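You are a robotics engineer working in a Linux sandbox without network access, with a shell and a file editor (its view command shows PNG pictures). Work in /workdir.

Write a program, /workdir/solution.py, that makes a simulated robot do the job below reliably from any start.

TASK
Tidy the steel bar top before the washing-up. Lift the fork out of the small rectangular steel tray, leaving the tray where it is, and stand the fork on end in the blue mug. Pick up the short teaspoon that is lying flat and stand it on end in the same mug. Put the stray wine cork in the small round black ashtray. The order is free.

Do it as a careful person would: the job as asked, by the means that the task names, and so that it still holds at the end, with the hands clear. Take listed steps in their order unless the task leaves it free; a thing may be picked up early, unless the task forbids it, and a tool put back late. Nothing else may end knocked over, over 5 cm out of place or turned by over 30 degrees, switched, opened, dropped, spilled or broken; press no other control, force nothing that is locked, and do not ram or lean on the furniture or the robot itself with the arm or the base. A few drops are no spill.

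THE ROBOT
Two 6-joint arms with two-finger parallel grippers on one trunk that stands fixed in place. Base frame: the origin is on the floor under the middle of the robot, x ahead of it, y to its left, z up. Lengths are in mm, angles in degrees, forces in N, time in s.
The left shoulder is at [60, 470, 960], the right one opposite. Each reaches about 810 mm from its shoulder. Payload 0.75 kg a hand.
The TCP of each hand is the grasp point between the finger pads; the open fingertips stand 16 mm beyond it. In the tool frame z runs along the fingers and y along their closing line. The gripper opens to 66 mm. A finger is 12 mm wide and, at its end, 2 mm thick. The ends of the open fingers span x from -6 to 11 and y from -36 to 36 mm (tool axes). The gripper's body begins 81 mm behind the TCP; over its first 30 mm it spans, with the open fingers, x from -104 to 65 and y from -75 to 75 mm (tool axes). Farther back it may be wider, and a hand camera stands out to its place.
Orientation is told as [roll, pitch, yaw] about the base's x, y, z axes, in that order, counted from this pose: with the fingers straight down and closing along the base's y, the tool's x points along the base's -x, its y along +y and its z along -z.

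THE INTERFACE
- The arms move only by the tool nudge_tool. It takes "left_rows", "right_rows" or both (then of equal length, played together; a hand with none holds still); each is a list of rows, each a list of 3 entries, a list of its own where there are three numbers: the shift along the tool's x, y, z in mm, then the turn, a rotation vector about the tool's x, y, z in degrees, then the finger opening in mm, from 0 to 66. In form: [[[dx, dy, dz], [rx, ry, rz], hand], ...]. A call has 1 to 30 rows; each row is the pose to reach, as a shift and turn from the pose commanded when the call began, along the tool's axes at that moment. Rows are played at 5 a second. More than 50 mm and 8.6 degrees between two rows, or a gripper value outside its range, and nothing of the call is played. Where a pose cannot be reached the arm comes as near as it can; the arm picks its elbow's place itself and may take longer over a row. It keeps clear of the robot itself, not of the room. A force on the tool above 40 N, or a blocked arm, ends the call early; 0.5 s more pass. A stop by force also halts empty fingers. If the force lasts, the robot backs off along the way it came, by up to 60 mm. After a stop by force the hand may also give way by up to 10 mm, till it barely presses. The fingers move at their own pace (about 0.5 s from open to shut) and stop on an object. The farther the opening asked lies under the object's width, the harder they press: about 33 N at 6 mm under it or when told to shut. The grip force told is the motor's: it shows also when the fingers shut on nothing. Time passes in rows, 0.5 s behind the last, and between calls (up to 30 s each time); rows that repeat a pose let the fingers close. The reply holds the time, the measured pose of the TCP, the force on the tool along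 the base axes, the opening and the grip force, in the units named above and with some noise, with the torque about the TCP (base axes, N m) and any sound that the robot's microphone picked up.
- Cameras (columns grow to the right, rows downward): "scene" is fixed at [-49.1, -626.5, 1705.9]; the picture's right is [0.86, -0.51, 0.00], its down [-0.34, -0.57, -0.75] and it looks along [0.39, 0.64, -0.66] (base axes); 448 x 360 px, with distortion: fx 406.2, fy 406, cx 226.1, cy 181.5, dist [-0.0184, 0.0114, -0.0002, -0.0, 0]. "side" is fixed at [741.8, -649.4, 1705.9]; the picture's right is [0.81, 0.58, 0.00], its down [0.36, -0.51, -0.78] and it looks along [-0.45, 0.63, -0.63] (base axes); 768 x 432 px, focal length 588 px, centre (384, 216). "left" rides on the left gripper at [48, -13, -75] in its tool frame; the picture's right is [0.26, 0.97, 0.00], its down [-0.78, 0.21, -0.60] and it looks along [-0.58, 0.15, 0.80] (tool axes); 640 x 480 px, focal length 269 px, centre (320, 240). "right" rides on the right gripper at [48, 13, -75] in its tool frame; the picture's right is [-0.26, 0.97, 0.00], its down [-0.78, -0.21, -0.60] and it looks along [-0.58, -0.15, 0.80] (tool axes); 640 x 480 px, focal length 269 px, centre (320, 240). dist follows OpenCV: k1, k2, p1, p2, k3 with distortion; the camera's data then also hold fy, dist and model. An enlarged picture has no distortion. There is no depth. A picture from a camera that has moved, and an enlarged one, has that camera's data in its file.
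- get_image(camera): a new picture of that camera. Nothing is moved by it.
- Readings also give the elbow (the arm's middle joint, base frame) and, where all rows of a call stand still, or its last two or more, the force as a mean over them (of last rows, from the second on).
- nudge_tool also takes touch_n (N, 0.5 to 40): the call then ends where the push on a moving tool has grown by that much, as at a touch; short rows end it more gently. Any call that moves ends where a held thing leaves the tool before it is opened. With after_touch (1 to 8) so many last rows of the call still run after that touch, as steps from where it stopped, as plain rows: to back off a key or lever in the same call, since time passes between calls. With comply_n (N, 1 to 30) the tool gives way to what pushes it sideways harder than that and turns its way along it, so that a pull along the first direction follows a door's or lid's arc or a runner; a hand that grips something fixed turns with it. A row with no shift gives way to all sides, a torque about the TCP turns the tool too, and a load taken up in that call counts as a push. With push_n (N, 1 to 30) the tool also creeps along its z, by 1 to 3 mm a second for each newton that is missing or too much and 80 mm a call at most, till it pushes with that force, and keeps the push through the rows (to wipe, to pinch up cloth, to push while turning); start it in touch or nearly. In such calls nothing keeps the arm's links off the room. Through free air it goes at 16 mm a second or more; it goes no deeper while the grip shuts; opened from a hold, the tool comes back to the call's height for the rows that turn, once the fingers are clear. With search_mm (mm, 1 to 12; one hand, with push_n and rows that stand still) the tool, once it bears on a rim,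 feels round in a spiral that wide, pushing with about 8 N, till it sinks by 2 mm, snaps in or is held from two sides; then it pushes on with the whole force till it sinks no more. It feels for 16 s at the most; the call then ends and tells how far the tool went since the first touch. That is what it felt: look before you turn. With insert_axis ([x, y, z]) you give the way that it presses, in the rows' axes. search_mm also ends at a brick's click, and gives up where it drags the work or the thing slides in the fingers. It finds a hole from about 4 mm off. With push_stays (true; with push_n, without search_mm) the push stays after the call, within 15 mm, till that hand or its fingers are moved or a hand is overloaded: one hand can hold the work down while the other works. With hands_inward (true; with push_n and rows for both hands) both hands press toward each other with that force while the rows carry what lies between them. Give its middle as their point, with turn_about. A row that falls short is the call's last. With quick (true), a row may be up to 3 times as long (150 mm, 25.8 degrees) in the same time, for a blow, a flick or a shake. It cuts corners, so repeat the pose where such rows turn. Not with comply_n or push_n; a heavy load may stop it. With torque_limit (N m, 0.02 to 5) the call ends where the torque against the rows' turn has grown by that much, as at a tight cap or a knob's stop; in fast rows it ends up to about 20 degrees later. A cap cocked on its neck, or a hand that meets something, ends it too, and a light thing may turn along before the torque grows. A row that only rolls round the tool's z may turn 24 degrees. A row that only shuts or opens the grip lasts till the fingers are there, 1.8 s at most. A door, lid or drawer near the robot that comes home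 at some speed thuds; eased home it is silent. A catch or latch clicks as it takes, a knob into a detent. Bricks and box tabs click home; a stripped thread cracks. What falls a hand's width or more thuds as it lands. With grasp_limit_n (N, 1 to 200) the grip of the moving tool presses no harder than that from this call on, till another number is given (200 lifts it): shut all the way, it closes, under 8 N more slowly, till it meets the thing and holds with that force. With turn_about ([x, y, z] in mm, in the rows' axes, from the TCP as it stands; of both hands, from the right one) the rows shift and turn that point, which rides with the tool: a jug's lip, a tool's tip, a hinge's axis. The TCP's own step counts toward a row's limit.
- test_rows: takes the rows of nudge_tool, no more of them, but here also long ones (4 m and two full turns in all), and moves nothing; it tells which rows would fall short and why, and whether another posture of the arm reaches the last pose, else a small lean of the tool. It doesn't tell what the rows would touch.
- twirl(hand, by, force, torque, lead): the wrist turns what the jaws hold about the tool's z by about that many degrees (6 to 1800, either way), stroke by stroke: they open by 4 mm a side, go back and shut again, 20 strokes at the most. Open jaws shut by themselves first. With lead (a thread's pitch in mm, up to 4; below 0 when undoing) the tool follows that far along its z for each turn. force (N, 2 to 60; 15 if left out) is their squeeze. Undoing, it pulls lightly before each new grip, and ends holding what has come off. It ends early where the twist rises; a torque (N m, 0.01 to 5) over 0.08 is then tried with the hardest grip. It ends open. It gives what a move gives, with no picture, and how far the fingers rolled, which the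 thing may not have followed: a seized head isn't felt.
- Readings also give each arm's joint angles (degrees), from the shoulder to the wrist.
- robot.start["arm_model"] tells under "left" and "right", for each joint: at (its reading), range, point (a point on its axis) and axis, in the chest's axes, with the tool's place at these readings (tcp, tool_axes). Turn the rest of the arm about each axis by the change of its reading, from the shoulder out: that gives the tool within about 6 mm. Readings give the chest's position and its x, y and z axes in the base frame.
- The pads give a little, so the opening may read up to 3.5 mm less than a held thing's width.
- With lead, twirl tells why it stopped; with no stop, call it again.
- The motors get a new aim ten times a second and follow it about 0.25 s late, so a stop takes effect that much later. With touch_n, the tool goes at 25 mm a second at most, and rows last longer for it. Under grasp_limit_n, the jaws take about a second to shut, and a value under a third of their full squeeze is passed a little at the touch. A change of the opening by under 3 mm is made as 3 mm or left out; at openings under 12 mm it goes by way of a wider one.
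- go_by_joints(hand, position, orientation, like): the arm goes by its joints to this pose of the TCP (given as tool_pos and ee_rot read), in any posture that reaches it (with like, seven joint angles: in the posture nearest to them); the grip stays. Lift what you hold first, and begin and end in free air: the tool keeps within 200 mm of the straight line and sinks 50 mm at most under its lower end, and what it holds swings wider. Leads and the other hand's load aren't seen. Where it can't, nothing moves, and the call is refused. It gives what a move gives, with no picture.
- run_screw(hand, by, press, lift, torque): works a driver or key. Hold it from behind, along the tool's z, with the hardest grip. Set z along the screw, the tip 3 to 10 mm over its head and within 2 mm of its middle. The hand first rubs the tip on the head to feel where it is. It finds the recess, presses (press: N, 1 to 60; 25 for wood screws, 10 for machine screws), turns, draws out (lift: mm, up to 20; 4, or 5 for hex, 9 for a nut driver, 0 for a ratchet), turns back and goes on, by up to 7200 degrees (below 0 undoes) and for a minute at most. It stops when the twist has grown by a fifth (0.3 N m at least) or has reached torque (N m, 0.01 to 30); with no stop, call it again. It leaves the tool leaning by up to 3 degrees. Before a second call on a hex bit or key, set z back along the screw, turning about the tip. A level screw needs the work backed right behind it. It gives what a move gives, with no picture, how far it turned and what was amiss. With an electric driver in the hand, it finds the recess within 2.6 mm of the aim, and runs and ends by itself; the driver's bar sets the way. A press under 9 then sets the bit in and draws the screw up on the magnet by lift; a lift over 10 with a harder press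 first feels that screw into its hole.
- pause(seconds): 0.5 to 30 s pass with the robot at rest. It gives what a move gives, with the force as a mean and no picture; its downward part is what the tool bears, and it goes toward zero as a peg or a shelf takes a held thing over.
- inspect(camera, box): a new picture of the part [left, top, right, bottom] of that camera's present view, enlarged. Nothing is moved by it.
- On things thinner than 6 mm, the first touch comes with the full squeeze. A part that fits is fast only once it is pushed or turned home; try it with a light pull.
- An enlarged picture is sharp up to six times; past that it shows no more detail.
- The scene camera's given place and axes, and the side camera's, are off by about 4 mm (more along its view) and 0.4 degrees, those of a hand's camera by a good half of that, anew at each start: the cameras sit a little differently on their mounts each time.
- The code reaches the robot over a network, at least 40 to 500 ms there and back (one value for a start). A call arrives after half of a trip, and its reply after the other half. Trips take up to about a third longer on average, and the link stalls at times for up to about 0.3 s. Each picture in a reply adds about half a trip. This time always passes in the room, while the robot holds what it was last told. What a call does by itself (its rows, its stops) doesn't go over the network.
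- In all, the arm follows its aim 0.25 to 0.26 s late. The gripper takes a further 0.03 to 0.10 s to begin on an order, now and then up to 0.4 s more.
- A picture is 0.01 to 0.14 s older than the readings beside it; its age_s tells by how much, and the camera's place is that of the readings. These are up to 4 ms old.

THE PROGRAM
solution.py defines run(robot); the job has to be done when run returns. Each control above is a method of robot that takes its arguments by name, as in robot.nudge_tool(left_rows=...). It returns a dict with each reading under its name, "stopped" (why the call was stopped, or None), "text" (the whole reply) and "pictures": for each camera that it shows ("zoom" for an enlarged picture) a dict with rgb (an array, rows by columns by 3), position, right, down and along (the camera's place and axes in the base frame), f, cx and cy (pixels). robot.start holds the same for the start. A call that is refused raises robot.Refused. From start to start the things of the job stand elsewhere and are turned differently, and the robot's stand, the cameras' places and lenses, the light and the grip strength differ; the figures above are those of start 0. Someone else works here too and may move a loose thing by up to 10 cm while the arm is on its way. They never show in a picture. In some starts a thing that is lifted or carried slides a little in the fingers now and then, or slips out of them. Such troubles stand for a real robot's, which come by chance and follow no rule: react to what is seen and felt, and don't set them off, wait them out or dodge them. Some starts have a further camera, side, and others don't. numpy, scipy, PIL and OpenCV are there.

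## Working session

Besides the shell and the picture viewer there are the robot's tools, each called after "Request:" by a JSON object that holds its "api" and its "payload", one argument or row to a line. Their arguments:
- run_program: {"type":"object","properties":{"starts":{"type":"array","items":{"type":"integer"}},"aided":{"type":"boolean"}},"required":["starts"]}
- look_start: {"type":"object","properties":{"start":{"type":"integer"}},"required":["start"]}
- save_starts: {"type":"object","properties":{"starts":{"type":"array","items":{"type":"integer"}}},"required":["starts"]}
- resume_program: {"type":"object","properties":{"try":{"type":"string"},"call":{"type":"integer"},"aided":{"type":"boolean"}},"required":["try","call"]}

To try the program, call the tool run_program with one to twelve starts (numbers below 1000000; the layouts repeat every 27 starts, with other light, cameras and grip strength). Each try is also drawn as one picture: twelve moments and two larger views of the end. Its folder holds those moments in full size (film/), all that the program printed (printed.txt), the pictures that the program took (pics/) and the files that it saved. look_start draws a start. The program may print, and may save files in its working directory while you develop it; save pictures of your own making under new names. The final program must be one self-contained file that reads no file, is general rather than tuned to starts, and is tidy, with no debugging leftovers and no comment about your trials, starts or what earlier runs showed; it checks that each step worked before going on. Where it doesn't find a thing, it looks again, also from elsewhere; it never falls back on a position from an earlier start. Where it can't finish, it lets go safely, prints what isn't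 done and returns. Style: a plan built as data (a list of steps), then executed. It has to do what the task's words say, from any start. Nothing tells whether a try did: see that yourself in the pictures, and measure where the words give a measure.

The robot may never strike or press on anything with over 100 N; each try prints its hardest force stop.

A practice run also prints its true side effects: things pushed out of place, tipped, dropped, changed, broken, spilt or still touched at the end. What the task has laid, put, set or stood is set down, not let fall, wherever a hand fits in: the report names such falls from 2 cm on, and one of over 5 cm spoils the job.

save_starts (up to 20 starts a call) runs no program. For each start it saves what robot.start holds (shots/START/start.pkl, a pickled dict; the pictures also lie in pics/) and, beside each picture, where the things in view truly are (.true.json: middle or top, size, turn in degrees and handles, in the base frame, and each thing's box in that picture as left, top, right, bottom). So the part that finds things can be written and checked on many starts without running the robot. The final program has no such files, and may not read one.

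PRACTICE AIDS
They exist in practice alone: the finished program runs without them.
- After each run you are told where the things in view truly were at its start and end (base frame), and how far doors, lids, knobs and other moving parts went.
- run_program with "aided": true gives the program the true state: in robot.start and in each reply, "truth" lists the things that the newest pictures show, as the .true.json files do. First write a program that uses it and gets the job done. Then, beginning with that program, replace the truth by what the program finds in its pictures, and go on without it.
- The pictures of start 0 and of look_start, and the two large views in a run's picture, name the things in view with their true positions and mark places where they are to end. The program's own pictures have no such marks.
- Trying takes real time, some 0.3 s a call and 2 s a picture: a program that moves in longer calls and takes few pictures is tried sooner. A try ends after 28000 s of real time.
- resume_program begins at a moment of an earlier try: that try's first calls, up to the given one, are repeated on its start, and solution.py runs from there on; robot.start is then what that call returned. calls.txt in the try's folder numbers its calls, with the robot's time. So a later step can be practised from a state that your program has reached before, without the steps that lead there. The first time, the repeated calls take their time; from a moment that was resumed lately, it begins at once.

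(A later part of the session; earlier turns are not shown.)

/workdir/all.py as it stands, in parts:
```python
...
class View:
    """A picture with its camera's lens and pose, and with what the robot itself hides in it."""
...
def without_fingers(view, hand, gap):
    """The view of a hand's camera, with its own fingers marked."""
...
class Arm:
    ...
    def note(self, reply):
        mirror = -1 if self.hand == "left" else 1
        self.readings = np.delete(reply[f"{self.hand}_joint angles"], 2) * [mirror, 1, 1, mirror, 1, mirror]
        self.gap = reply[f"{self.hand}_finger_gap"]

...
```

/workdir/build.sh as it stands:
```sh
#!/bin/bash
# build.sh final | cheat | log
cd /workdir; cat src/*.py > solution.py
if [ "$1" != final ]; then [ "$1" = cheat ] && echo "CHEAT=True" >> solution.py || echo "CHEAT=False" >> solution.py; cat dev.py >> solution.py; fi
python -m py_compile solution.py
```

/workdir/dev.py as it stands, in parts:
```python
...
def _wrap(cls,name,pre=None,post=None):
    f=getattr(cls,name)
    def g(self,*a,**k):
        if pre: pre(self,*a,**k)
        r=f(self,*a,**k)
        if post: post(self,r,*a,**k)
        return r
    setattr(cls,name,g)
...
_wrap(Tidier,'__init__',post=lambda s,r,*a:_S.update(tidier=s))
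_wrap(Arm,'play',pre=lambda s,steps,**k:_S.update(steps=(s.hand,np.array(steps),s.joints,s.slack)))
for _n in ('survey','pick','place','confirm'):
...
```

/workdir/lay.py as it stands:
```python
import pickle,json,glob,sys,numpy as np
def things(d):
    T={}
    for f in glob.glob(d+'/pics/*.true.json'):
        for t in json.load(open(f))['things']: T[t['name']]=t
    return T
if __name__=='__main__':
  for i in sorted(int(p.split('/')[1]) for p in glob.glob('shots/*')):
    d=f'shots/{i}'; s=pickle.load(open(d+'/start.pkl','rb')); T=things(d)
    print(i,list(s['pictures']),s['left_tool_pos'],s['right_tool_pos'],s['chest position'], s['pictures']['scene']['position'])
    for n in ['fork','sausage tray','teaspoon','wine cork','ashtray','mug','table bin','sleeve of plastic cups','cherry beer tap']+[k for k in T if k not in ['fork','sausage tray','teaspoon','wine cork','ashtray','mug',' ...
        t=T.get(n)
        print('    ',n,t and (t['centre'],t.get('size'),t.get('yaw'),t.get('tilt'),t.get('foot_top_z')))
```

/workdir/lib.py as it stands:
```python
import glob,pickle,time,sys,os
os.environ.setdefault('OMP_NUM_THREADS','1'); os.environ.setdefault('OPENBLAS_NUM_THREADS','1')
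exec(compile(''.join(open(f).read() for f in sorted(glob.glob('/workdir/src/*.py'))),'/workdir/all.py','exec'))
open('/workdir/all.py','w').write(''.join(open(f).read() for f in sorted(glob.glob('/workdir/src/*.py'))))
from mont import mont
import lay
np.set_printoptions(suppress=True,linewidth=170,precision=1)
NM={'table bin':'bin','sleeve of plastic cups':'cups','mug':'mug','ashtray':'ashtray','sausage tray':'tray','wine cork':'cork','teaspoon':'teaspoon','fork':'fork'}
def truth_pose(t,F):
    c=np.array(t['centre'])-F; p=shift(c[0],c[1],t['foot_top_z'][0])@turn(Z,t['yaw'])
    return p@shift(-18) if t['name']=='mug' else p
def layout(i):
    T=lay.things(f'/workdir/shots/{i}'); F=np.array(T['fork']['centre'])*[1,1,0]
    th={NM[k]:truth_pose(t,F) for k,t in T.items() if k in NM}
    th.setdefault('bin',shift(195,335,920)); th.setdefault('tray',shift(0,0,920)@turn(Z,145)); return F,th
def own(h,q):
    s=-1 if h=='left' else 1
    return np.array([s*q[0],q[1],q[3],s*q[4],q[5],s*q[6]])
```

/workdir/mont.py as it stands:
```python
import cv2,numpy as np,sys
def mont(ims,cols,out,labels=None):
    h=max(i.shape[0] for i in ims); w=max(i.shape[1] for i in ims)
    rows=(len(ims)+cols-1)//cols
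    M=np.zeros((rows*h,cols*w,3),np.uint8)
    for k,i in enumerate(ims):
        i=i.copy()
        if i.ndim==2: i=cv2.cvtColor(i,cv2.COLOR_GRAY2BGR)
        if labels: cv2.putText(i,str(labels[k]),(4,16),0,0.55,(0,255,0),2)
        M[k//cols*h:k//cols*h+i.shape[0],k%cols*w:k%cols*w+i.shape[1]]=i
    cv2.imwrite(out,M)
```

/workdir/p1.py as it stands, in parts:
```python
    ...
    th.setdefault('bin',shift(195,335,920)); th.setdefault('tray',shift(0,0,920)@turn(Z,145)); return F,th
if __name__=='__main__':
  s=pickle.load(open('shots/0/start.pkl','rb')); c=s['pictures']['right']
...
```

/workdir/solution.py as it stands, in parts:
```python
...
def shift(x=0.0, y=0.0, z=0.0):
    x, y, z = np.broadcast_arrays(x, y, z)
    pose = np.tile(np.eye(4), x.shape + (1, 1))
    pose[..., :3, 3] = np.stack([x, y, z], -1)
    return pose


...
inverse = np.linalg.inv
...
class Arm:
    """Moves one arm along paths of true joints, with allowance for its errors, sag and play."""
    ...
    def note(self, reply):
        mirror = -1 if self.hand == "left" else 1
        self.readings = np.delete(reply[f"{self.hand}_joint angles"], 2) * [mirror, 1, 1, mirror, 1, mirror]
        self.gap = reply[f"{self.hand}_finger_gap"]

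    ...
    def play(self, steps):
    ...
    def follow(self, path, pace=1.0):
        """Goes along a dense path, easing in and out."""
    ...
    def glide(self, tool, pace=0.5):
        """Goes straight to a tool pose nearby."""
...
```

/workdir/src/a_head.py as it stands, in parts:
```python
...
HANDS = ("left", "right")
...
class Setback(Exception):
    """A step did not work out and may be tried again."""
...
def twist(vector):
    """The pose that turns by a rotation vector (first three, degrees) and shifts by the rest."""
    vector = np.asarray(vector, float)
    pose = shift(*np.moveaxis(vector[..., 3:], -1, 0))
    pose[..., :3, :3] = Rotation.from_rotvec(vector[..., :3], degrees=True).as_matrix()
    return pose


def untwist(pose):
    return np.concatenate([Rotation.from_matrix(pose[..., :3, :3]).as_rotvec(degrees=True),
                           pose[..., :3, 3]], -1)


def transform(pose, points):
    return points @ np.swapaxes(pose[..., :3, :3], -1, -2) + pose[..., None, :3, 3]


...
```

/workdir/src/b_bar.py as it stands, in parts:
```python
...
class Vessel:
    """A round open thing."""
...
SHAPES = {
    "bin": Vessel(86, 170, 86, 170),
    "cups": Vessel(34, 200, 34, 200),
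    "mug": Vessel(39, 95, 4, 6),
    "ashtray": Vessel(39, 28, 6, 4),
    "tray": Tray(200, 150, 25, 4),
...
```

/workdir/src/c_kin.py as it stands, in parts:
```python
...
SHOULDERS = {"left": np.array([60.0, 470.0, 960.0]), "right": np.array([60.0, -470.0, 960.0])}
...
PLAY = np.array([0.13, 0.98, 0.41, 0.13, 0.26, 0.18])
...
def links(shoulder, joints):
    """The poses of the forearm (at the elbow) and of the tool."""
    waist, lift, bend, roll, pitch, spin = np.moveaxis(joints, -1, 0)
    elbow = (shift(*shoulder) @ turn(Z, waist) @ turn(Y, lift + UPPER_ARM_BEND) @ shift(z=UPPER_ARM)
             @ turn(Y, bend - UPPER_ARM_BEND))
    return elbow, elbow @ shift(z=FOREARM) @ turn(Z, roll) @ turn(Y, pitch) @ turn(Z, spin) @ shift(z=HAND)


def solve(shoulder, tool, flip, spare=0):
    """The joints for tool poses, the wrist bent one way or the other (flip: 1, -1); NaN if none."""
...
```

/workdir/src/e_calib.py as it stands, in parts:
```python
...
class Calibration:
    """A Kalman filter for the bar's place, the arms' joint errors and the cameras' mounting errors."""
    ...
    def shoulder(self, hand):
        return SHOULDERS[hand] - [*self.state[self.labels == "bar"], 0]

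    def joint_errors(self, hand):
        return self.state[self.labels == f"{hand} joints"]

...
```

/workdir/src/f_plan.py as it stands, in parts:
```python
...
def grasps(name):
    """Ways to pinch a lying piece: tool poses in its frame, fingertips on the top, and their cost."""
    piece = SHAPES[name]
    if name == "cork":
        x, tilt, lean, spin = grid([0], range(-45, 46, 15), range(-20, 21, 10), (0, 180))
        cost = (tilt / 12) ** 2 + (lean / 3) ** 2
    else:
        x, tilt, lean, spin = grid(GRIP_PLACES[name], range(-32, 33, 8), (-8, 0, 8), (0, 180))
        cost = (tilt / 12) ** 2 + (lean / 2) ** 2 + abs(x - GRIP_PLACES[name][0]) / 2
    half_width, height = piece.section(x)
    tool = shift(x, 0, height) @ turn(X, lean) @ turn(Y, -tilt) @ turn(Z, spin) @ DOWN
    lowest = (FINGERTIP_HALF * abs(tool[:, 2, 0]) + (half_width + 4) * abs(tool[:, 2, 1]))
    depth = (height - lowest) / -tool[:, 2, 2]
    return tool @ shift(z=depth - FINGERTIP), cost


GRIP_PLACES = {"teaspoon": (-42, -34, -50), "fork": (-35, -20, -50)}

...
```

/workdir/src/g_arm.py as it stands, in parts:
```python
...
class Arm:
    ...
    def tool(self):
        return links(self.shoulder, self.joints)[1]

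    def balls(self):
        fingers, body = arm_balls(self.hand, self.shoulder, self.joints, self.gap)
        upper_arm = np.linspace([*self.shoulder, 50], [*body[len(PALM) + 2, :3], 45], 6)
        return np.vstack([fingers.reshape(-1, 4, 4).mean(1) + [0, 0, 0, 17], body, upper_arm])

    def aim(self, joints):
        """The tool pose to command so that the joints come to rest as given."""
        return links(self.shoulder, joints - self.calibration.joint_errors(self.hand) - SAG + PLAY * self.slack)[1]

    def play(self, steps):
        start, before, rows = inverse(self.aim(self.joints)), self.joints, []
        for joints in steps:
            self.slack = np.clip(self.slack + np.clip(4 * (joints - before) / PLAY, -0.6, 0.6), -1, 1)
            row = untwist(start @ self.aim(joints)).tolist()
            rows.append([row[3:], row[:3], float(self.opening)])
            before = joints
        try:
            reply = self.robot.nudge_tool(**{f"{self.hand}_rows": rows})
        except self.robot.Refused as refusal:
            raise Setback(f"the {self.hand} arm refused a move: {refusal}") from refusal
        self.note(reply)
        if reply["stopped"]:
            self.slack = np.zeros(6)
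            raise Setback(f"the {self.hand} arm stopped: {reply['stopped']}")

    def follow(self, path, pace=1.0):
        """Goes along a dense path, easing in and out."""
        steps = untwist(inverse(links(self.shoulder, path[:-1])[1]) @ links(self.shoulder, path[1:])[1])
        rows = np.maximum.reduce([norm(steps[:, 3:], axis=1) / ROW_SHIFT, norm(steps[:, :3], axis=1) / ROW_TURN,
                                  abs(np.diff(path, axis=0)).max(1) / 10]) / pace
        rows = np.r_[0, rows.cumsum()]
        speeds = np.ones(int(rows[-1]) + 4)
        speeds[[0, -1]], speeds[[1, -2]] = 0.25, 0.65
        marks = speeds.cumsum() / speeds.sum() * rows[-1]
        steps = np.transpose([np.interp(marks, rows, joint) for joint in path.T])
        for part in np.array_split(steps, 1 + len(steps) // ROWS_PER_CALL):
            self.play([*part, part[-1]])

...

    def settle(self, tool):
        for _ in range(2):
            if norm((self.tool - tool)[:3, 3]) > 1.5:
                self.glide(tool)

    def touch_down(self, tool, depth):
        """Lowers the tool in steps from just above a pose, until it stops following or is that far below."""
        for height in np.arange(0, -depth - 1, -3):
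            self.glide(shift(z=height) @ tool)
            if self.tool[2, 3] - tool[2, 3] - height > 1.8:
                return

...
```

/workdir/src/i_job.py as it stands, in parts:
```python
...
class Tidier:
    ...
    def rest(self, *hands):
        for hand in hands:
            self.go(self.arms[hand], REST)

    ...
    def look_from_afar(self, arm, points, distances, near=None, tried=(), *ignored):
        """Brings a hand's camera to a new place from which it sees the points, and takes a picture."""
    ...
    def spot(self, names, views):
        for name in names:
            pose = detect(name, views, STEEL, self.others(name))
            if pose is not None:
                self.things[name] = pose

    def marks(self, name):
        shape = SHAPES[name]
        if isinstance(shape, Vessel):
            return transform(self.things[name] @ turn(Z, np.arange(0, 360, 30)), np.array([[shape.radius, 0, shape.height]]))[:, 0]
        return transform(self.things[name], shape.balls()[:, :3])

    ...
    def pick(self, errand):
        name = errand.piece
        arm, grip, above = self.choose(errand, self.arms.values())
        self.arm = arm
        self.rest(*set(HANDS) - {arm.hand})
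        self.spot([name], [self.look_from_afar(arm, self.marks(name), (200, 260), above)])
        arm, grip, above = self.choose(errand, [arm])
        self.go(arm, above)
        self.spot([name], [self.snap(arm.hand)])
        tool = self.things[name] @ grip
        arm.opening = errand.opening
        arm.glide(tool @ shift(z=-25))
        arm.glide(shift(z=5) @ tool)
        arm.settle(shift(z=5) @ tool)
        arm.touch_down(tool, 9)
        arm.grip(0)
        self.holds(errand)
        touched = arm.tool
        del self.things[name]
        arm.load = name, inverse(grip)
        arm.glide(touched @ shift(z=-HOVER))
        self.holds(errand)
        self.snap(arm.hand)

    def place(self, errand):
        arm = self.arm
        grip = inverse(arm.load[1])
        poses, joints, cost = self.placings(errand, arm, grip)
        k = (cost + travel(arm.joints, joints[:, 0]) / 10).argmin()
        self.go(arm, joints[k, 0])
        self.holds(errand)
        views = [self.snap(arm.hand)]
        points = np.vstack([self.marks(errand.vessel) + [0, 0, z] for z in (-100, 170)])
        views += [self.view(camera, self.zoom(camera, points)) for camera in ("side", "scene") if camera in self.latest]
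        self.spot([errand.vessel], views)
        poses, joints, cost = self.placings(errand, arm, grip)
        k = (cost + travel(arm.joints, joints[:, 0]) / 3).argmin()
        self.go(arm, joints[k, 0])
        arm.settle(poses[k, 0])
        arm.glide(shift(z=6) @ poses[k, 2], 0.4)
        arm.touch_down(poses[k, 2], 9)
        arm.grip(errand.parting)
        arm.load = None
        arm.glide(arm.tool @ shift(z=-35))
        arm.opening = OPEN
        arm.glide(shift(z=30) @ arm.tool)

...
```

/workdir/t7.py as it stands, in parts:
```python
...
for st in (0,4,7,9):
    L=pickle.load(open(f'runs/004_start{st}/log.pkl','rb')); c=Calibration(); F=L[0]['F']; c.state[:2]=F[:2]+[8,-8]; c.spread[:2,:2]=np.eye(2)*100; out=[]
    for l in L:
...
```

```bash
cd /workdir && ls runs runs/006_start0 && cat > show.py <<'EOF'
from lib import *
def load(d):
    return pickle.load(open(glob.glob(f'/workdir/runs/{d}')[0]+'/log.pkl','rb'))
def img(e): return cv2.imdecode(e['jpg'],1)
def mkview(e):
    v=View(img(e),e['lens'],e['pose'],np.pad(np.ones(np.subtract(img(e).shape[:2],6),np.float32),3),e['arms'])
    return without_fingers(v,e['camera'],e['gap']) if e['camera'] in HANDS else v
if __name__=='__main__':
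    L=load(sys.argv[1]); F=L.get('F',np.zeros(3))
    for i,c in enumerate(L['calls']):
        if len(sys.argv)>2 and not any(w in c['phase'] for w in sys.argv[2:]): continue
        if c['steps'] is None: print(i+1,c['phase'],c['name'],c['args']); continue
        h,steps,j0,sl=c['steps']; cal=Calibration(); cal.state=c['state']; r=c['reply']
        q=own(h,r[h+'_joint angles'])+cal.joint_errors(h); T=links(cal.shoulder(h),q)[1]; W=links(cal.shoulder(h),steps[-1])[1]
        n=c['phase'].split()[-1]; t=c['truth'].get(n)
        print(i+1,c['phase'][:10],h[0],len(steps),'tcp',T[:3,3],'err',(T-W)[:3,3],'F',np.round(r[h+'_contact_force']),'gap',r[h+'_finger_gap'],r['stopped'] or '',t and (np.array(t['centre'])-F,t['yaw'],t['tilt']) or '')
EOF
python show.py 006_start0 | cut -c1-190
```

```text
runs:
003_start0
004_start0
004_start4
004_start7
004_start9
005_start0
006_start0

runs/006_start0:
calls.txt
film
film.png
log.pkl
pics
printed.txt
solution.py
1 survey inspect {'camera': 'side', 'box': [160, 116, 722, 432]}
2 survey inspect {'camera': 'side', 'box': [335, 171, 701, 377]}
3 survey inspect {'camera': 'scene', 'box': [190, 150, 420, 335]}
4 survey inspect {'camera': 'scene', 'box': [145, 101, 326, 246]}
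5 survey r 17 tcp [   2.4 -117.1 1111.3] err [ 2.4  0.5 -6.1] F [-11.  -2.  -6.] gap 65.9  
6 survey get_image {'camera': 'right'}
7 survey r 9 tcp [  38.9   52.5 1119.4] err [ 0.3 -0.6  0.2] F [-15. -12.  -8.] gap 65.9  
8 survey get_image {'camera': 'right'}
9 survey r 17 tcp [-130.1 -288.3 1192.8] err [-5.4  1.3  5.7] F [9. 2. 9.] gap 65.9  
10 survey l 9 tcp [-121.4  460.8 1210.5] err [-2.6  0.8  1.9] F [  8. -11.  14.] gap 65.9  
11 survey get_image {'camera': 'left'}
12 survey l 10 tcp [ -70.2  309.1 1133.9] err [ 4.2 -1.6 -3.3] F [-4.  6. -0.] gap 65.9  
13 survey get_image {'camera': 'left'}
14 pick cork l 17 tcp [-106.5  283.1 1086.5] err [-1.   1.9 -2.4] F [ 3. -2.  7.] gap 65.9  (array([-110.,  262.,  931.]), 46.0, 0)
15 pick cork l 16 tcp [-140.7  259.9 1048.6] err [-0.3 -1.  -0.8] F [ 2. -2.  6.] gap 65.9  (array([-110.,  262.,  931.]), 46.0, 0)
16 pick cork get_image {'camera': 'left'}
17 pick cork l 9 tcp [-118.2  270.7  991.4] err [-0.4  1.1 -1.2] F [ 2. -5.  6.] gap 65.9  (array([-110.,  262.,  931.]), 46.0, 0)
18 pick cork get_image {'camera': 'left'}
19 pick cork l 6 tcp [-114.4  265.2  964.7] err [-0.4 -0.7  1.7] F [ 1. -4.  6.] gap 42.0  (array([-110.,  262.,  931.]), 46.0, 0)
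20 pick cork l 6 tcp [-110.6  262.1  943.5] err [ 0.4 -0.8  0.2] F [ 0. -2.  6.] gap 42.0  (array([-110.,  262.,  931.]), 46.0, 0)
21 pick cork l 5 tcp [-109.7  262.5  943.3] err [ 1.2 -0.4  4.9] F [ 4. -9. 17.] gap 42.2  (array([-110.,  262.,  931.]), 46.0, 0)
22 pick cork l 4 tcp [-110.4  263.7  941.1] err [-0.7  1.1 -2.1] F [-2.  1. 12.] gap 20.5  (array([-112.,  264.,  932.]), 46.0, 12)
23 pick cork l 8 tcp [-118.6  270.8  990.6] err [-1.2  0.2 -4.7] F [ 1.  2. -8.] gap 20.5  (array([-119.,  271.,  982.]), 46.0, 13)
24 pick cork get_image {'camera': 'left'}
25 place cork l 14 tcp [-77.9 497.7 995.2] err [ 0.1 -2.3  3.7] F [13. -7.  1.] gap 20.5  (array([-80., 501., 986.]), 75.0, 22)
26 place cork get_image {'camera': 'left'}
27 place cork inspect {'camera': 'side', 'box': [384, 114, 608, 240]}
28 place cork inspect {'camera': 'scene', 'box': [121, 96, 230, 183]}
29 place cork l 5 tcp [-78.8 502.2 990.4] err [-0.8  2.2 -1.1] F [ 1. -1.  6.] gap 20.5  (array([-80., 505., 982.]), 75.0, 23)
30 place cork l 5 tcp [-77.6 500.3 990.1] err [ 0.4  0.3 -1.3] F [-10.   8.  -4.] gap 20.5  (array([-79., 503., 981.]), 75.0, 23)
31 place cork l 7 tcp [-77.  499.1 953.2] err [ 1.  -0.9  0.7] F [1. 0. 7.] gap 20.5  (array([-79., 502., 944.]), 75.0, 22)
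32 place cork l 5 tcp [-77.7 499.9 948.5] err [ 0.3 -0.1  2.1] F [-1. -1. 10.] gap 20.5  (array([-80., 502., 939.]), 75.0, 23)
33 place cork l 4 tcp [-78.4 499.9 948.1] err [-0.6 -0.  -0.5] F [ 1. -1.  0.] gap 31.5  (array([-80., 502., 939.]), 75.0, 21)
34 place cork l 6 tcp [-78.2 500.9 982.5] err [ 0.1  0.8 -0.6] F [-0. -0. -9.] gap 31.5  (array([-80., 502., 939.]), 75.0, 21)
35 place cork l 6 tcp [ -78.5  501.  1013.3] err [-0.3  0.2  0.8] F [-0. -1. -8.] gap 65.9  (array([-80., 502., 939.]), 75.0, 21)
36 confirm co l 9 tcp [ -95.5  486.1 1067.6] err [ 0.1 -0.1 -0.6] F [ 1.  0. -9.] gap 65.9  (array([-80., 502., 939.]), 75.0, 21)
37 confirm cork get_image {'camera': 'left'}
38 pick teasp l 25 tcp [-128.2  648.7 1190.7] err [-2.9 -1.9  3.6] F [ 3. -2. -5.] gap 65.9  (array([-53., 180., 927.]), 172.0, 0)
39 pick teasp r 19 tcp [ -25.8  134.3 1030.5] err [ 1.6 -1.5 -8.6] F [-8. -9. -2.] gap 65.9  (array([-53., 180., 927.]), 172.0, 0)
40 pick teaspoon get_image {'camera': 'right'}
41 pick teasp r 11 tcp [-12.3 167.1 991. ] err [ 0.5  2.2 -0.4] F [-16. -22.  -9.] gap 65.9  (array([-53., 180., 927.]), 172.0, 0)
42 pick teaspoon get_image {'camera': 'right'}
43 pick teasp r 6 tcp [-13.3 166.6 958.7] err [-1.2 -2.4 -3.1] F [12. 14.  5.] gap 30.0  (array([-53., 180., 927.]), 172.0, 0)
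44 pick teasp r 5 tcp [-12.3 172.2 943.6] err [-0.6 -0.3  1.6] F [ 1. -0.  5.] gap 30.0  (array([-53., 180., 927.]), 172.0, 0)
45 pick teasp r 5 tcp [-11.6 173.  940. ] err [ 0.1  0.5 -2. ] F [10. 12. 11.] gap 30.0  (array([-53., 180., 927.]), 172.0, 0)
46 pick teasp r 5 tcp [-12.1 172.4 943.2] err [-0.4 -0.1  1.2] F [-7. -8. -0.] gap 30.0  (array([-53., 180., 927.]), 172.0, 0)
47 pick teasp r 5 tcp [-11.5 173.1 940.5] err [0.1 0.7 3.5] F [18. 24.  7.] gap 30.2  (array([-53., 180., 927.]), 172.0, 0)
48 pick teasp r 4 tcp [-11.1 173.  937.8] err [ 0.4 -0.1 -2.7] F [15. 20.  3.] gap 1.3  (array([-53., 172., 931.]), -177.0, 83)
49 pick teasp r 4 tcp [-11.6 173.5 940.4] err [-0.5  0.5  2.6] F [16. 21.  6.] gap 30.4  (array([-54., 162., 927.]), -172.0, 18)
50 pick teasp r 7 tcp [-13.  167.  981.1] err [-0.3  1.  -8.8] F [-4. -4. -9.] gap 30.4  (array([-54., 162., 927.]), -172.0, 18)
51 pick teasp r 4 tcp [-11.9 166.2 984.8] err [ 1.1 -0.8  3.7] F [-6. -7. -7.] gap 65.9  (array([-54., 162., 927.]), -172.0, 18)
52 pick fork r 22 tcp [   0.    16.7 1054.3] err [ 0.  -1.8  2.4] F [18. 16.  7.] gap 65.9  (array([  0.,   0., 935.]), 178.0, 0)
53 pick fork get_image {'camera': 'right'}
54 pick fork r 16 tcp [ 34.7   0.7 995.3] err [-0.2  1.9  0.3] F [-7. -4. -1.] gap 65.9  (array([  0.,   0., 935.]), 178.0, 0)
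55 pick fork get_image {'camera': 'right'}
56 pick fork r 6 tcp [ 34.7  -1.5 966.8] err [-0.3 -0.3  1.8] F [2. 3. 6.] gap 30.0  (array([  0.,   0., 935.]), 178.0, 0)
57 pick fork r 6 tcp [ 35.9  -1.7 944.4] err [ 0.9 -0.5 -0.6] F [3. 2. 6.] gap 30.0  (array([  0.,   0., 935.]), 178.0, 0)
58 pick fork r 5 tcp [ 35.5  -2.  943. ] err [ 0.5 -0.7  3. ] F [14.  8. 14.] gap 29.6  (array([  0.,   0., 935.]), 178.0, 0)
59 pick fork r 4 tcp [ 34.4  -0.6 943.4] err [-1.1  1.3  0.3] F [ 8.  4. 10.] gap 8.2  (array([  0.,  -2., 935.]), 177.0, 0)
60 pick fork r 8 tcp [ 33.7  -0.1 991.8] err [-0.6  0.6 -6.6] F [-1.  0. -8.] gap 8.0  (array([  0.,  -2., 982.]), 178.0, 3)
61 pick fork get_image {'camera': 'right'}
62 place fork r 26 tcp [ 209.6  154.2 1172.6] err [-0.2 -1.8  2. ] F [-18. -19.  -4.] gap 8.0  (array([ 208.,  152., 1140.]), -163.0, 86)
63 place fork get_image {'camera': 'right'}
64 place fork inspect {'camera': 'side', 'box': [418, 231, 712, 396]}
65 place fork inspect {'camera': 'scene', 'box': [267, 103, 390, 202]}
66 place fork r 5 tcp [ 210.2  155.4 1171.7] err [ 0.3 -0.6  1. ] F [-16. -18.  -5.] gap 8.0  (array([ 208.,  153., 1138.]), -162.0, 86)
67 place fork r 15 tcp [ 209.6  157.2 1066.3] err [-0.2  1.2 -0.3] F [3. 4. 4.] gap 8.0  (array([ 206.,  156., 1033.]), -158.0, 85)
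68 place fork r 5 tcp [ 208.8  155.3 1057.7] err [-1.1 -0.7 -3. ] F [5. 4. 4.] gap 8.0  (array([ 205.,  154., 1025.]), -154.0, 85)
69 place fork r 5 tcp [ 211.   155.4 1060. ] err [ 1.2 -0.6  2.3] F [-12. -12.   2.] gap 8.0  (array([ 207.,  155., 1027.]), -163.0, 86)
70 place fork r 4 tcp [ 211.1  155.5 1060.5] err [0.1 0.  0.5] F [-12. -12.   1.] gap 22.0  (array([ 224.,  160., 1007.]), -164.0, 61)
71 place fork r 7 tcp [ 178.9  143.9 1059.9] err [ 0.5  0.1 -5.2] F [17. 16. -4.] gap 22.0  (array([ 224.,  160., 1007.]), -164.0, 61)
72 place fork r 7 tcp [ 178.4  146.2 1089.6] err [-0.6  2.2 -0.3] F [ 1.  1. -9.] gap 65.9  (array([ 224.,  160., 1007.]), -164.0, 61)
73 confirm fo r 12 tcp [ 108.4  117.7 1094.4] err [-1.  -2.9  2.5] F [ 5.  5. -5.] gap 65.9  (array([ 224.,  160., 1007.]), -164.0, 61)
74 confirm fork get_image {'camera': 'right'}
75 confirm fo r 18 tcp [  55.6 -154.3 1168.7] err [-0.2 -0.7  4.3] F [11.  5.  6.] gap 65.9  (array([ 224.,  160., 1007.]), -164.0, 61)
76 confirm fo r 17 tcp [-129.  -290.3 1191.2] err [-3.1  0.6  4.1] F [10.  2. 10.] gap 65.9  (array([ 224.,  160., 1007.]), -164.0, 61)
```

View /workdir/runs/006_start0/film.png

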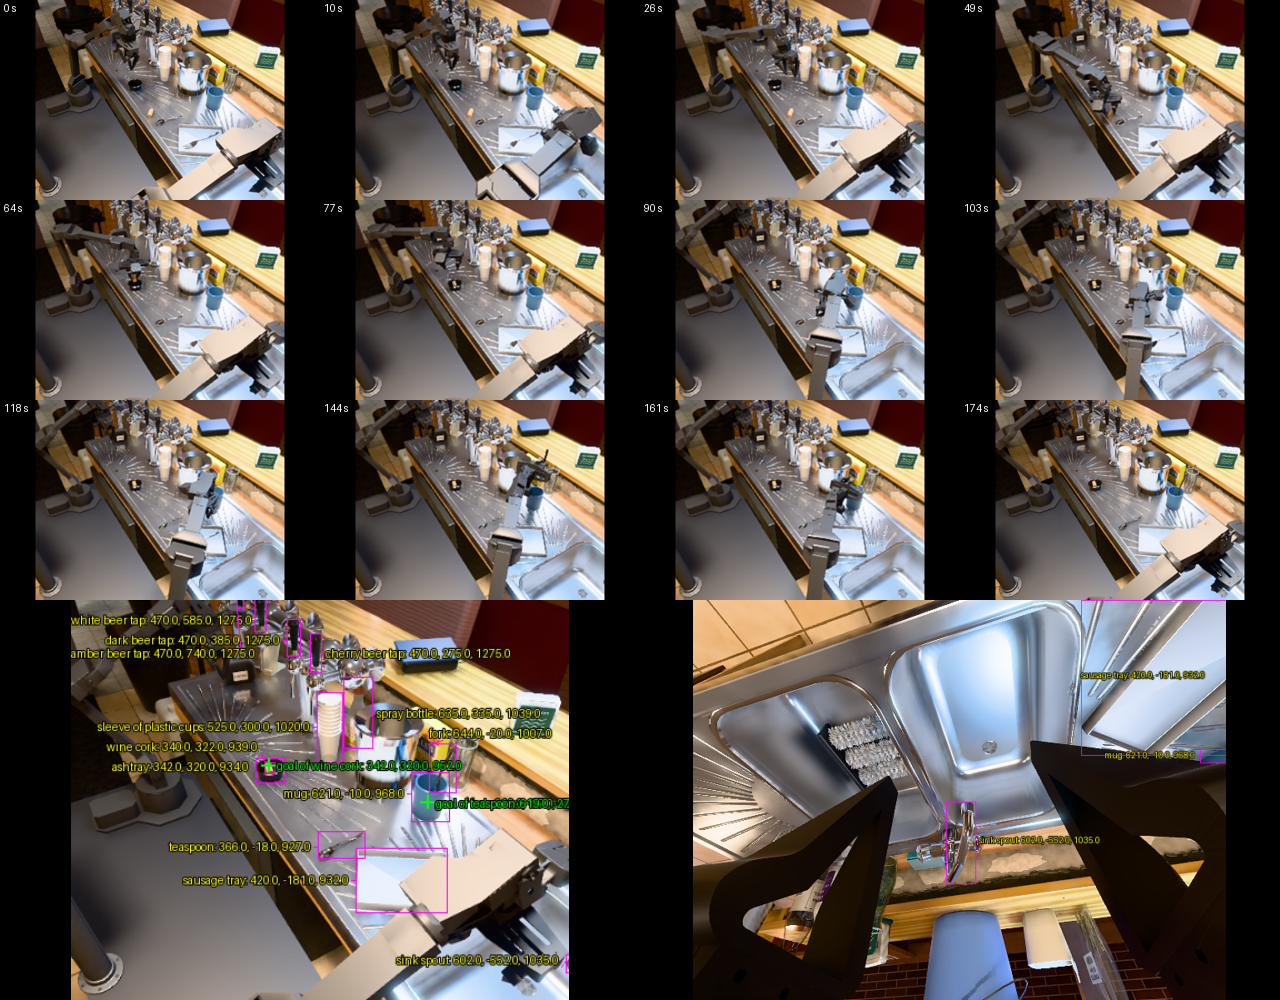

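```bash
cd /workdir && cat > t9.py <<'EOF'
from show import *
def track(L):
    out=[]; st=L['start']; cmd={}; last={}
    for h in HANDS:
        q=own(h,st[h+'_joint angles']); cmd[h]=links(SHOULDERS[h],q)[1]; last[h]=(q,q)
    for i,c in enumerate(L['calls']):
        if c['name']!='nudge_tool': continue
        h=c['steps'][0]; r=c['reply']
        if r['stopped']: break
        rows=c['args'][h+'_rows']; q=own(h,r[h+'_joint angles'])
        P=cmd[h]@twist(np.array([a[1]+a[0] for a in rows])); cmd[h]=P[-1]
        qc=solve(SHOULDERS[h],P,np.sign(q[4]),spare=50)
        out.append(dict(i=i+1,h=h,q=q,qc=qc[-1],dq=q-last[h][0],dc=qc[-1]-last[h][1],path=qc,t=r['t'],phase=c['phase'],F=r[h+'_contact_force'])); last[h]=(q,qc[-1])
    return out
if __name__=='__main__':
    L=load(sys.argv[1])
    for o in track(L):
        if o['h']==sys.argv[2]: print(o['i'],o['t'],'read-cmd',o['q']-o['qc'],'dcmd',o['dc'],'dq',o['dq'])
EOF
python t9.py 006_start0 right | cut -c1-170
```

```text
5 10.0 read-cmd [ 0.1 -0.1  0.3 -0.5  0.1  0. ] dcmd [  9.9  21.2  -7.   32.6 -20.2  86. ] dq [ 10.   21.1  -6.7  32.1 -20.1  86. ]
7 13.7 read-cmd [-0.1  0.1  0.3 -0.2  0.3 -0.1] dcmd [ 24.6  14.4 -20.9 -16.2 -12.1  21.1] dq [ 24.4  14.6 -21.  -15.9 -11.9  21. ]
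9 18.9 read-cmd [ 0.3  0.7 -0.3  0.3 -0.2  0.6] dcmd [ -33.9  -42.6   27.4  -19.9   30.8 -106.8] dq [ -33.5  -42.    26.9  -19.4   30.3 -106.1]
39 89.7 read-cmd [-0.1  0.1  0.3 -0.5  0.3 -0.3] dcmd [ 45.2  63.1 -46.9  19.6 -10.1  93. ] dq [ 44.7  62.5 -46.3  18.8  -9.7  92.1]
41 94.4 read-cmd [-0.1  0.9 -1.1 -0.2  0.7  0.3] dcmd [  6.1   7.7  -8.3 -14.9  -1.9 -33.1] dq [  6.2   8.5  -9.7 -14.7  -1.4 -32.5]
43 97.2 read-cmd [-0.   1.2 -0.2 -0.5  0.1  0.3] dcmd [ 0.4 -1.   6.7 -0.3 -5.5 -0.1] dq [ 0.4 -0.7  7.5 -0.6 -6.1 -0.1]
44 99.0 read-cmd [-0.1  0.3 -0.4 -0.5  0.5  0.3] dcmd [ 0.2  2.   1.3  0.5 -2.8 -0.1] dq [ 0.1  1.   1.1  0.5 -2.5 -0.1]
45 100.8 read-cmd [-0.1  0.3  0.  -0.3 -0.1  0. ] dcmd [ 0.1  0.1  0.1 -0.5 -0.3  0.2] dq [ 0.1  0.1  0.5 -0.3 -0.8  0. ]
46 102.6 read-cmd [ 0.1  0.6 -0.1 -0.6  0.4 -0. ] dcmd [-0.2  0.  -1.3  0.2  1.1  0.2] dq [ 0.   0.4 -1.4  0.   1.5  0.2]
47 104.4 read-cmd [ 0.2  2.1 -1.2 -0.4  1.   0.2] dcmd [-0.1 -2.1  2.8  0.1 -2.5 -0.6] dq [-0.1 -0.6  1.7  0.3 -1.8 -0.4]
48 106.6 read-cmd [ 0.2  2.  -0.5 -0.5  0.3  0.2] dcmd [ 0.  0. -0. -0.  0.  0.] dq [ 0.  -0.1  0.7 -0.1 -0.7  0. ]
49 108.4 read-cmd [ 0.2  1.8 -0.6 -0.3  0.4  0.2] dcmd [0. 0. 0. 0. 0. 0.] dq [ 0.  -0.2 -0.1  0.2  0.1  0. ]
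50 110.7 read-cmd [ 0.4  2.9 -0.8 -0.6  0.6 -0.2] dcmd [-0.4 -0.3 -9.2  0.   9.5  0.7] dq [-0.2  0.8 -9.4 -0.3  9.7  0.3]
51 112.5 read-cmd [ 0.2  2.9 -1.5 -0.4  1.1 -0.1] dcmd [ 0. -0.  0. -0. -0.  0.] dq [-0.2  0.  -0.7  0.2  0.5  0.1]
52 118.2 read-cmd [ 0.2  2.3 -0.7 -0.2  0.1  0.3] dcmd [  -9.9  -20.    21.4   -6.5    7.2 -124.1] dq [  -9.9  -20.6   22.2   -6.3    6.2 -123.8]
54 123.4 read-cmd [ 0.3  0.3 -0.7 -0.4  0.4  0.4] dcmd [ -4.7   4.3   7.6   2.2 -11.6 -77.5] dq [ -4.6   2.3   7.6   2.  -11.3 -77.4]
56 126.2 read-cmd [ 0.3 -0.1 -0.5 -0.4  0.3  0.4] dcmd [-0.2  0.4  5.1  0.  -5.3 -0.1] dq [-0.2  0.1  5.3  0.  -5.4  0. ]
57 128.2 read-cmd [ 0.2  0.1 -0.6 -0.5  0.3  0.3] dcmd [ 0.   0.9  2.6  0.  -3.3 -0.1] dq [-0.1  1.1  2.5  0.  -3.3 -0.2]
58 130.0 read-cmd [-0.2 -0.2 -0.8 -0.5  0.6 -0.2] dcmd [ 0.4  0.   0.8  0.  -0.9  0.5] dq [ 0.  -0.2  0.6  0.  -0.6  0. ]
59 131.8 read-cmd [-0.  -0.3 -0.7 -0.5  0.5  0. ] dcmd [0. 0. 0. 0. 0. 0.] dq [ 0.2 -0.1  0.1  0.  -0.1  0.2]
60 134.2 read-cmd [ 0.1  2.6 -0.1 -0.5  0.3  0. ] dcmd [-0.1 -3.2 -9.4  0.  10.3  0. ] dq [ 0.1 -0.3 -8.8  0.  10.2  0. ]
62 143.6 read-cmd [ 0.2  0.6 -0.3  0.8  0.8 -1.1] dcmd [  7.9  15.4 -24.8 -55.1 -59.6  16.5] dq [  8.   13.4 -25.  -53.9 -59.2  15.4]
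66 147.0 read-cmd [-0.   0.7 -0.5  0.4  0.4 -0.5] dcmd [ 0.4  0.5 -0.5  0.3  0.6 -0.7] dq [ 0.1  0.5 -0.7 -0.1  0.3  0. ]
67 150.8 read-cmd [-0.1  0.4 -0.9  0.8  0.2 -1.1] dcmd [  0.    0.   20.8 -38.4  -6.6  42.7] dq [  0.   -0.2  20.5 -37.9  -6.8  42. ]
68 152.6 read-cmd [-0.1  0.2 -0.1  0.2 -0.4 -0.7] dcmd [ 0.   0.2  0.7 -1.9  1.   2.3] dq [ 0.   0.   1.5 -2.6  0.3  2.7]
69 154.4 read-cmd [-0.1  0.3  0.3  0.  -0.1 -0.4] dcmd [ 0.   0.4 -1.3 -0.4  0.2  0.8] dq [ 0.   0.5 -0.9 -0.6  0.5  1.1]
70 156.3 read-cmd [-0.1  0.3  0.2  0.2 -0.1 -0.6] dcmd [ 0. -0.  0. -0. -0.  0.] dq [ 0.   0.  -0.1  0.2  0.  -0.2]
71 158.5 read-cmd [-0.1  2.6 -0.4  0.1 -0.2 -0.5] dcmd [ 1.6 -9.3 13.  -8.9  2.4 10.4] dq [ 1.6 -7.  12.4 -9.   2.3 10.5]
72 160.7 read-cmd [ 0.   2.8  0.3 -0.6  0.1  0.3] dcmd [ -0.   -1.6  -4.    9.5  -1.3 -10.7] dq [ 0.1 -1.4 -3.3  8.8 -1.  -9.9]
73 163.9 read-cmd [ 0.1  2.3  0.6 -0.8  0.2  0.5] dcmd [  0.2  -5.7 -12.4  74.4  29.9 -61.1] dq [  0.3  -6.2 -12.1  74.1  30.  -60.9]
75 169.3 read-cmd [ 0.4  1.6 -0.3 -0.5 -0.1  0.1] dcmd [-24.2 -26.3  18.1  10.8  24.9  71.8] dq [-23.9 -27.   17.2  11.1  24.6  71.4]
76 173.6 read-cmd [ 0.1  0.7 -0.3  0.2 -0.2 -0.4] dcmd [-22.4 -25.2  16.7   9.5  24.7  69.8] dq [-22.7 -26.1  16.7  10.2  24.6  69.3]
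```

```bash
cd /workdir && cat src/*.py > solution.py && cat >> solution.py <<'EOF'
def run(robot):
    np.set_printoptions(suppress=True,linewidth=170,precision=1)
    cal=Calibration(); cal.state[:2]=420,-180; arm=Arm(robot,'right',cal); t0=0
    def watch(label,n=6):
        out=[]; T=arm.tool
        for _ in range(n):
            r=robot.pause(seconds=0.5); arm.note(r); out.append(f"{(arm.tool-T)[2,3]:.1f}")
        print(label,r['t'],' '.join(out),arm.readings)
    goal=np.array([45.,38,44,19,98,60])
    arm.follow(np.linspace(arm.joints,goal,50)); print(arm.readings-goal); watch('long')
    for dz in (-25,-3,-3,-3,25,-10):
        T=shift(z=dz)@arm.tool; q=arm.readings; arm.glide(T); print(dz,(arm.tool-T)[:3,3],arm.readings-q); watch('',4)
    T=arm.tool; out=[]
    for _ in range(6):
        arm.play([arm.joints]*2); out.append(f"{(arm.tool-T)[2,3]:.1f}")
    print('zero rows',out)
    T=arm.tool; out=[]
    for _ in range(12):
        arm.note(robot.nudge_tool(right_rows=[[[0,0,2.],[0,0,0],66]]*2)); out.append(f"{(inverse(T)@arm.tool)[2,3]:.1f}")
    print('plain 2 mm',out)
EOF
```

```text
(no output)
```

Request:
{"api": "run_program", "payload": {
  "starts": [0],
  "aided": true
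}}

```text
start 0: the program ran to its end; ended at 77 s after 55 calls; force stops 0; side effects: none; picture: runs/007_start0/film.png
truly, at the start (base frame, mm): fork middle [420.0, -180.0, 935.0], turned 178.0 degrees; mug middle [621.0, -10.0, 968.0], turned 84.0 degrees; teaspoon middle [367.0, 0.0, 927.0], turned 172.0 degrees; wine cork middle [310.0, 82.0, 931.0], turned 46.0 degrees; ashtray middle [342.0, 320.0, 934.0], turned 47.0 degrees; cherry beer tap middle [470.0, 275.0, 1275.0], turned to -0.0 degrees (shut 0.0, open 50.0); dark beer tap middle [470.0, 385.0, 1275.0], turned to 0.0 degrees (shut 0.0, open 50.0); sink spout middle [602.0, -552.0, 1035.0], turned to -26.0 degrees (shut -42.0, open 42.0); sleeve of plastic cups middle [525.0, 300.0, 1020.0], turned 0.0 degrees; sausage tray middle [420.0, -180.0, 932.0], turned 145.0 degrees; table bin middle [615.0, 155.0, 1005.0], turned 0.0 degrees; hot tap middle [679.0, -531.0, 967.0], turned to 0.0 degrees (shut 0.0, open 180.0)
truly, at the end (base frame, mm): fork middle [420.0, -180.0, 935.0], turned 178.0 degrees; mug middle [621.0, -10.0, 968.0], turned 84.0 degrees; teaspoon middle [367.0, 0.0, 927.0], turned 172.0 degrees; wine cork middle [310.0, 82.0, 931.0], turned 46.0 degrees; ashtray middle [342.0, 320.0, 934.0], turned 47.0 degrees; sausage tray middle [420.0, -180.0, 932.0], turned 145.0 degrees; cherry beer tap middle [470.0, 275.0, 1275.0], turned to -0.0 degrees (shut 0.0, open 50.0); table bin middle [615.0, 155.0, 1005.0], turned 0.0 degrees; dark beer tap middle [470.0, 385.0, 1275.0], turned to 0.0 degrees (shut 0.0, open 50.0); sleeve of plastic cups middle [525.0, 300.0, 1020.0], turned 0.0 degrees; long spoon middle [754.0, 17.0, 994.0], turned 0.0 degrees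; long spoon middle [766.0, 43.0, 994.0], turned 0.0 degrees; highball glass middle [773.0, 25.0, 978.0], turned -155.0 degrees; long spoon middle [780.0, 7.0, 994.0], turned 0.0 degrees; long spoon middle [792.0, 33.0, 994.0], turned 0.0 degrees
truly, parts that move: cherry beer tap turns from 0 (shut) to 50 (open) degrees: -0 at the start, -0 to -0 on the way, -0 at the end; dark beer tap turns from 0 (shut) to 50 (open) degrees: 0 at the start, 0 to 0 on the way, 0 at the end; sink spout turns from -42 (shut) to 42 (open) degrees: -26 at the start, -26 to -26 on the way, -26 at the end; hot tap turns from 0 (shut) to 180 (open) degrees: 0 at the start, 0 to 0 on the way, 0 at the end
[-0.1  1.1 -0.5  0.7 -0.1  0. ]
long 12.1 0.5 0.5 0.1 0.1 0.6 0.6 [44.9 39.2 43.2 19.7 97.9 60. ]
-25 [-1.4 -1.6 -4.2] [ 0.  -0.5  6.5 -0.2 -4.8 -1.8]
 19.5 -0.1 -0.1 -0.6 0.3 [44.9 38.5 50.  19.5 93.  58.1]
-3 [-0.1 -0.1  0.3] [ 0.  -0.1  0.7  0.  -0.6 -0.2]
 26.5 0.0 0.4 0.4 1.3 [44.9 38.2 50.8 19.5 92.4 57.9]
-3 [0.1 0.1 0.9] [ 0.   0.   0.4  0.  -0.4 -0.2]
 33.5 0.4 0.4 0.4 1.3 [44.8 38.  51.3 19.5 92.  57.7]
-3 [ 0.1  0.1 -0.1] [ 0.   0.   0.6  0.  -0.6 -0.2]
 40.5 0.9 0.4 0.4 0.4 [44.8 37.9 52.  19.5 91.4 57.5]
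25 [-0.1  0.3  1.5] [ 0.   0.2 -5.4  0.2  4.7  1.7]
 47.7 0.5 0.5 0.5 0.5 [44.8 38.1 46.5 19.7 96.1 59.2]
-10 [ 0.8  0.2 -1.8] [ 0.  -0.1  2.4 -0.2 -2.2 -0.8]
 54.7 0.0 0.4 0.4 -0.1 [44.8 37.9 49.1 19.5 93.9 58.3]
zero rows ['0.0', '-0.1', '-0.1', '0.3', '0.3', '0.3']
plain 2 mm ['0.5', '3.1', '3.9', '4.9', '8.7', '9.5', '10.8', '14.1', '14.2', '16.3', '19.3', '20.8']
```

```bash
cd /workdir && python - <<'EOF'
s=open('src/g_arm.py').read()
a=s.index("    def play(self, steps):"); b=s.index("    def follow(")
s=s[:a]+'''    def send(self, moves):
        """Plays poses that are given relative to the present command."""
        rows = [[move[3:], move[:3], float(self.opening)] for move in untwist(np.array(moves)).tolist()]
        try:
            reply = self.robot.nudge_tool(**{f"{self.hand}_rows": rows})
        except self.robot.Refused as refusal:
            raise Setback(f"the {self.hand} arm refused a move: {refusal}") from refusal
        self.note(reply)
        if reply["stopped"]:
            self.slack = np.zeros(6)
            raise Setback(f"the {self.hand} arm stopped: {reply['stopped']}")

    def play(self, steps):
        start, before, moves = inverse(self.aim(self.joints)), self.joints, []
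        for joints in steps:
            self.slack = np.clip(self.slack + np.clip(3 * (joints - before) / PLAY, -0.6, 0.6), -1, 1)
            moves.append(start @ self.aim(joints))
            before = joints
        self.send(moves)

'''+s[b:]
a=s.index("    def settle(")
s=s[:a]+'''    def touch_down(self, depth):
        """Lowers the tool in small steps until it stops following them; tells whether it did."""
        top = self.tool[2, 3]
        for sunk in np.arange(3, depth + 1, 3):
            self.send([shift(*-3 * self.tool[2, :3])] * 2)
            if sunk - (top - self.tool[2, 3]) > 3.5:
                return True
        return False

    def grip(self, opening):
        self.opening = opening
        self.send([np.eye(4)] * 4)
'''
open('src/g_arm.py','w').write(s)
s=open('src/i_job.py').read()
s=s.replace('''        arm.glide(shift(z=5) @ tool)
        arm.settle(shift(z=5) @ tool)
        arm.touch_down(tool, 9)
''','''        arm.glide(shift(z=7) @ tool)
        arm.touch_down(21)
''').replace('''        arm.settle(poses[k, 0])
        arm.glide(shift(z=6) @ poses[k, 2], 0.4)
        arm.touch_down(poses[k, 2], 9)
''','''        arm.glide(poses[k, 1], 0.4)
        arm.glide(shift(z=3) @ poses[k, 2], 0.4)
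        arm.touch_down(9)
''').replace("(2, 14)","(0.6, 14)").replace('''        self.spot([errand.vessel], views)
''','''        if errand.vessel == "mug":
            other = next(other for other in self.arms.values() if other is not arm)
            hanging = transform(arm.tool @ arm.load[1], SHAPES[errand.piece].balls()[:, :3])
            views.append(self.look_from_afar(other, np.vstack([self.marks("mug"), hanging]), (260, 330, 400), None, (), "mug"))
            self.rest(other.hand)
        self.spot([errand.vessel], views)
''')
open('src/i_job.py','w').write(s)
s=open('src/b_bar.py').read().replace('Vessel(39, 28, 6, 4)','Vessel(39, 28, 6, 8)'); open('src/b_bar.py','w').write(s)
s=open('src/f_plan.py').read().replace("(lean / 2) ** 2 + abs(x","(lean / 1.2) ** 2 + abs(x").replace('"teaspoon": (-42, -34, -50)','"teaspoon": (-36, -44, -30)').replace('"fork": (-35, -20, -50)','"fork": (-30, -20, -45)'); open('src/f_plan.py','w').write(s)
s=open('dev.py').read().replace("_wrap(Arm,'play',","_wrap(Arm,'send',pre=lambda s,m:_S.setdefault('steps',(s.hand,s.joints[None],s.joints,s.slack)))\n_wrap(Arm,'play',"); open('dev.py','w').write(s)
EOF
./build.sh cheat
```

```text
(no output)
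```

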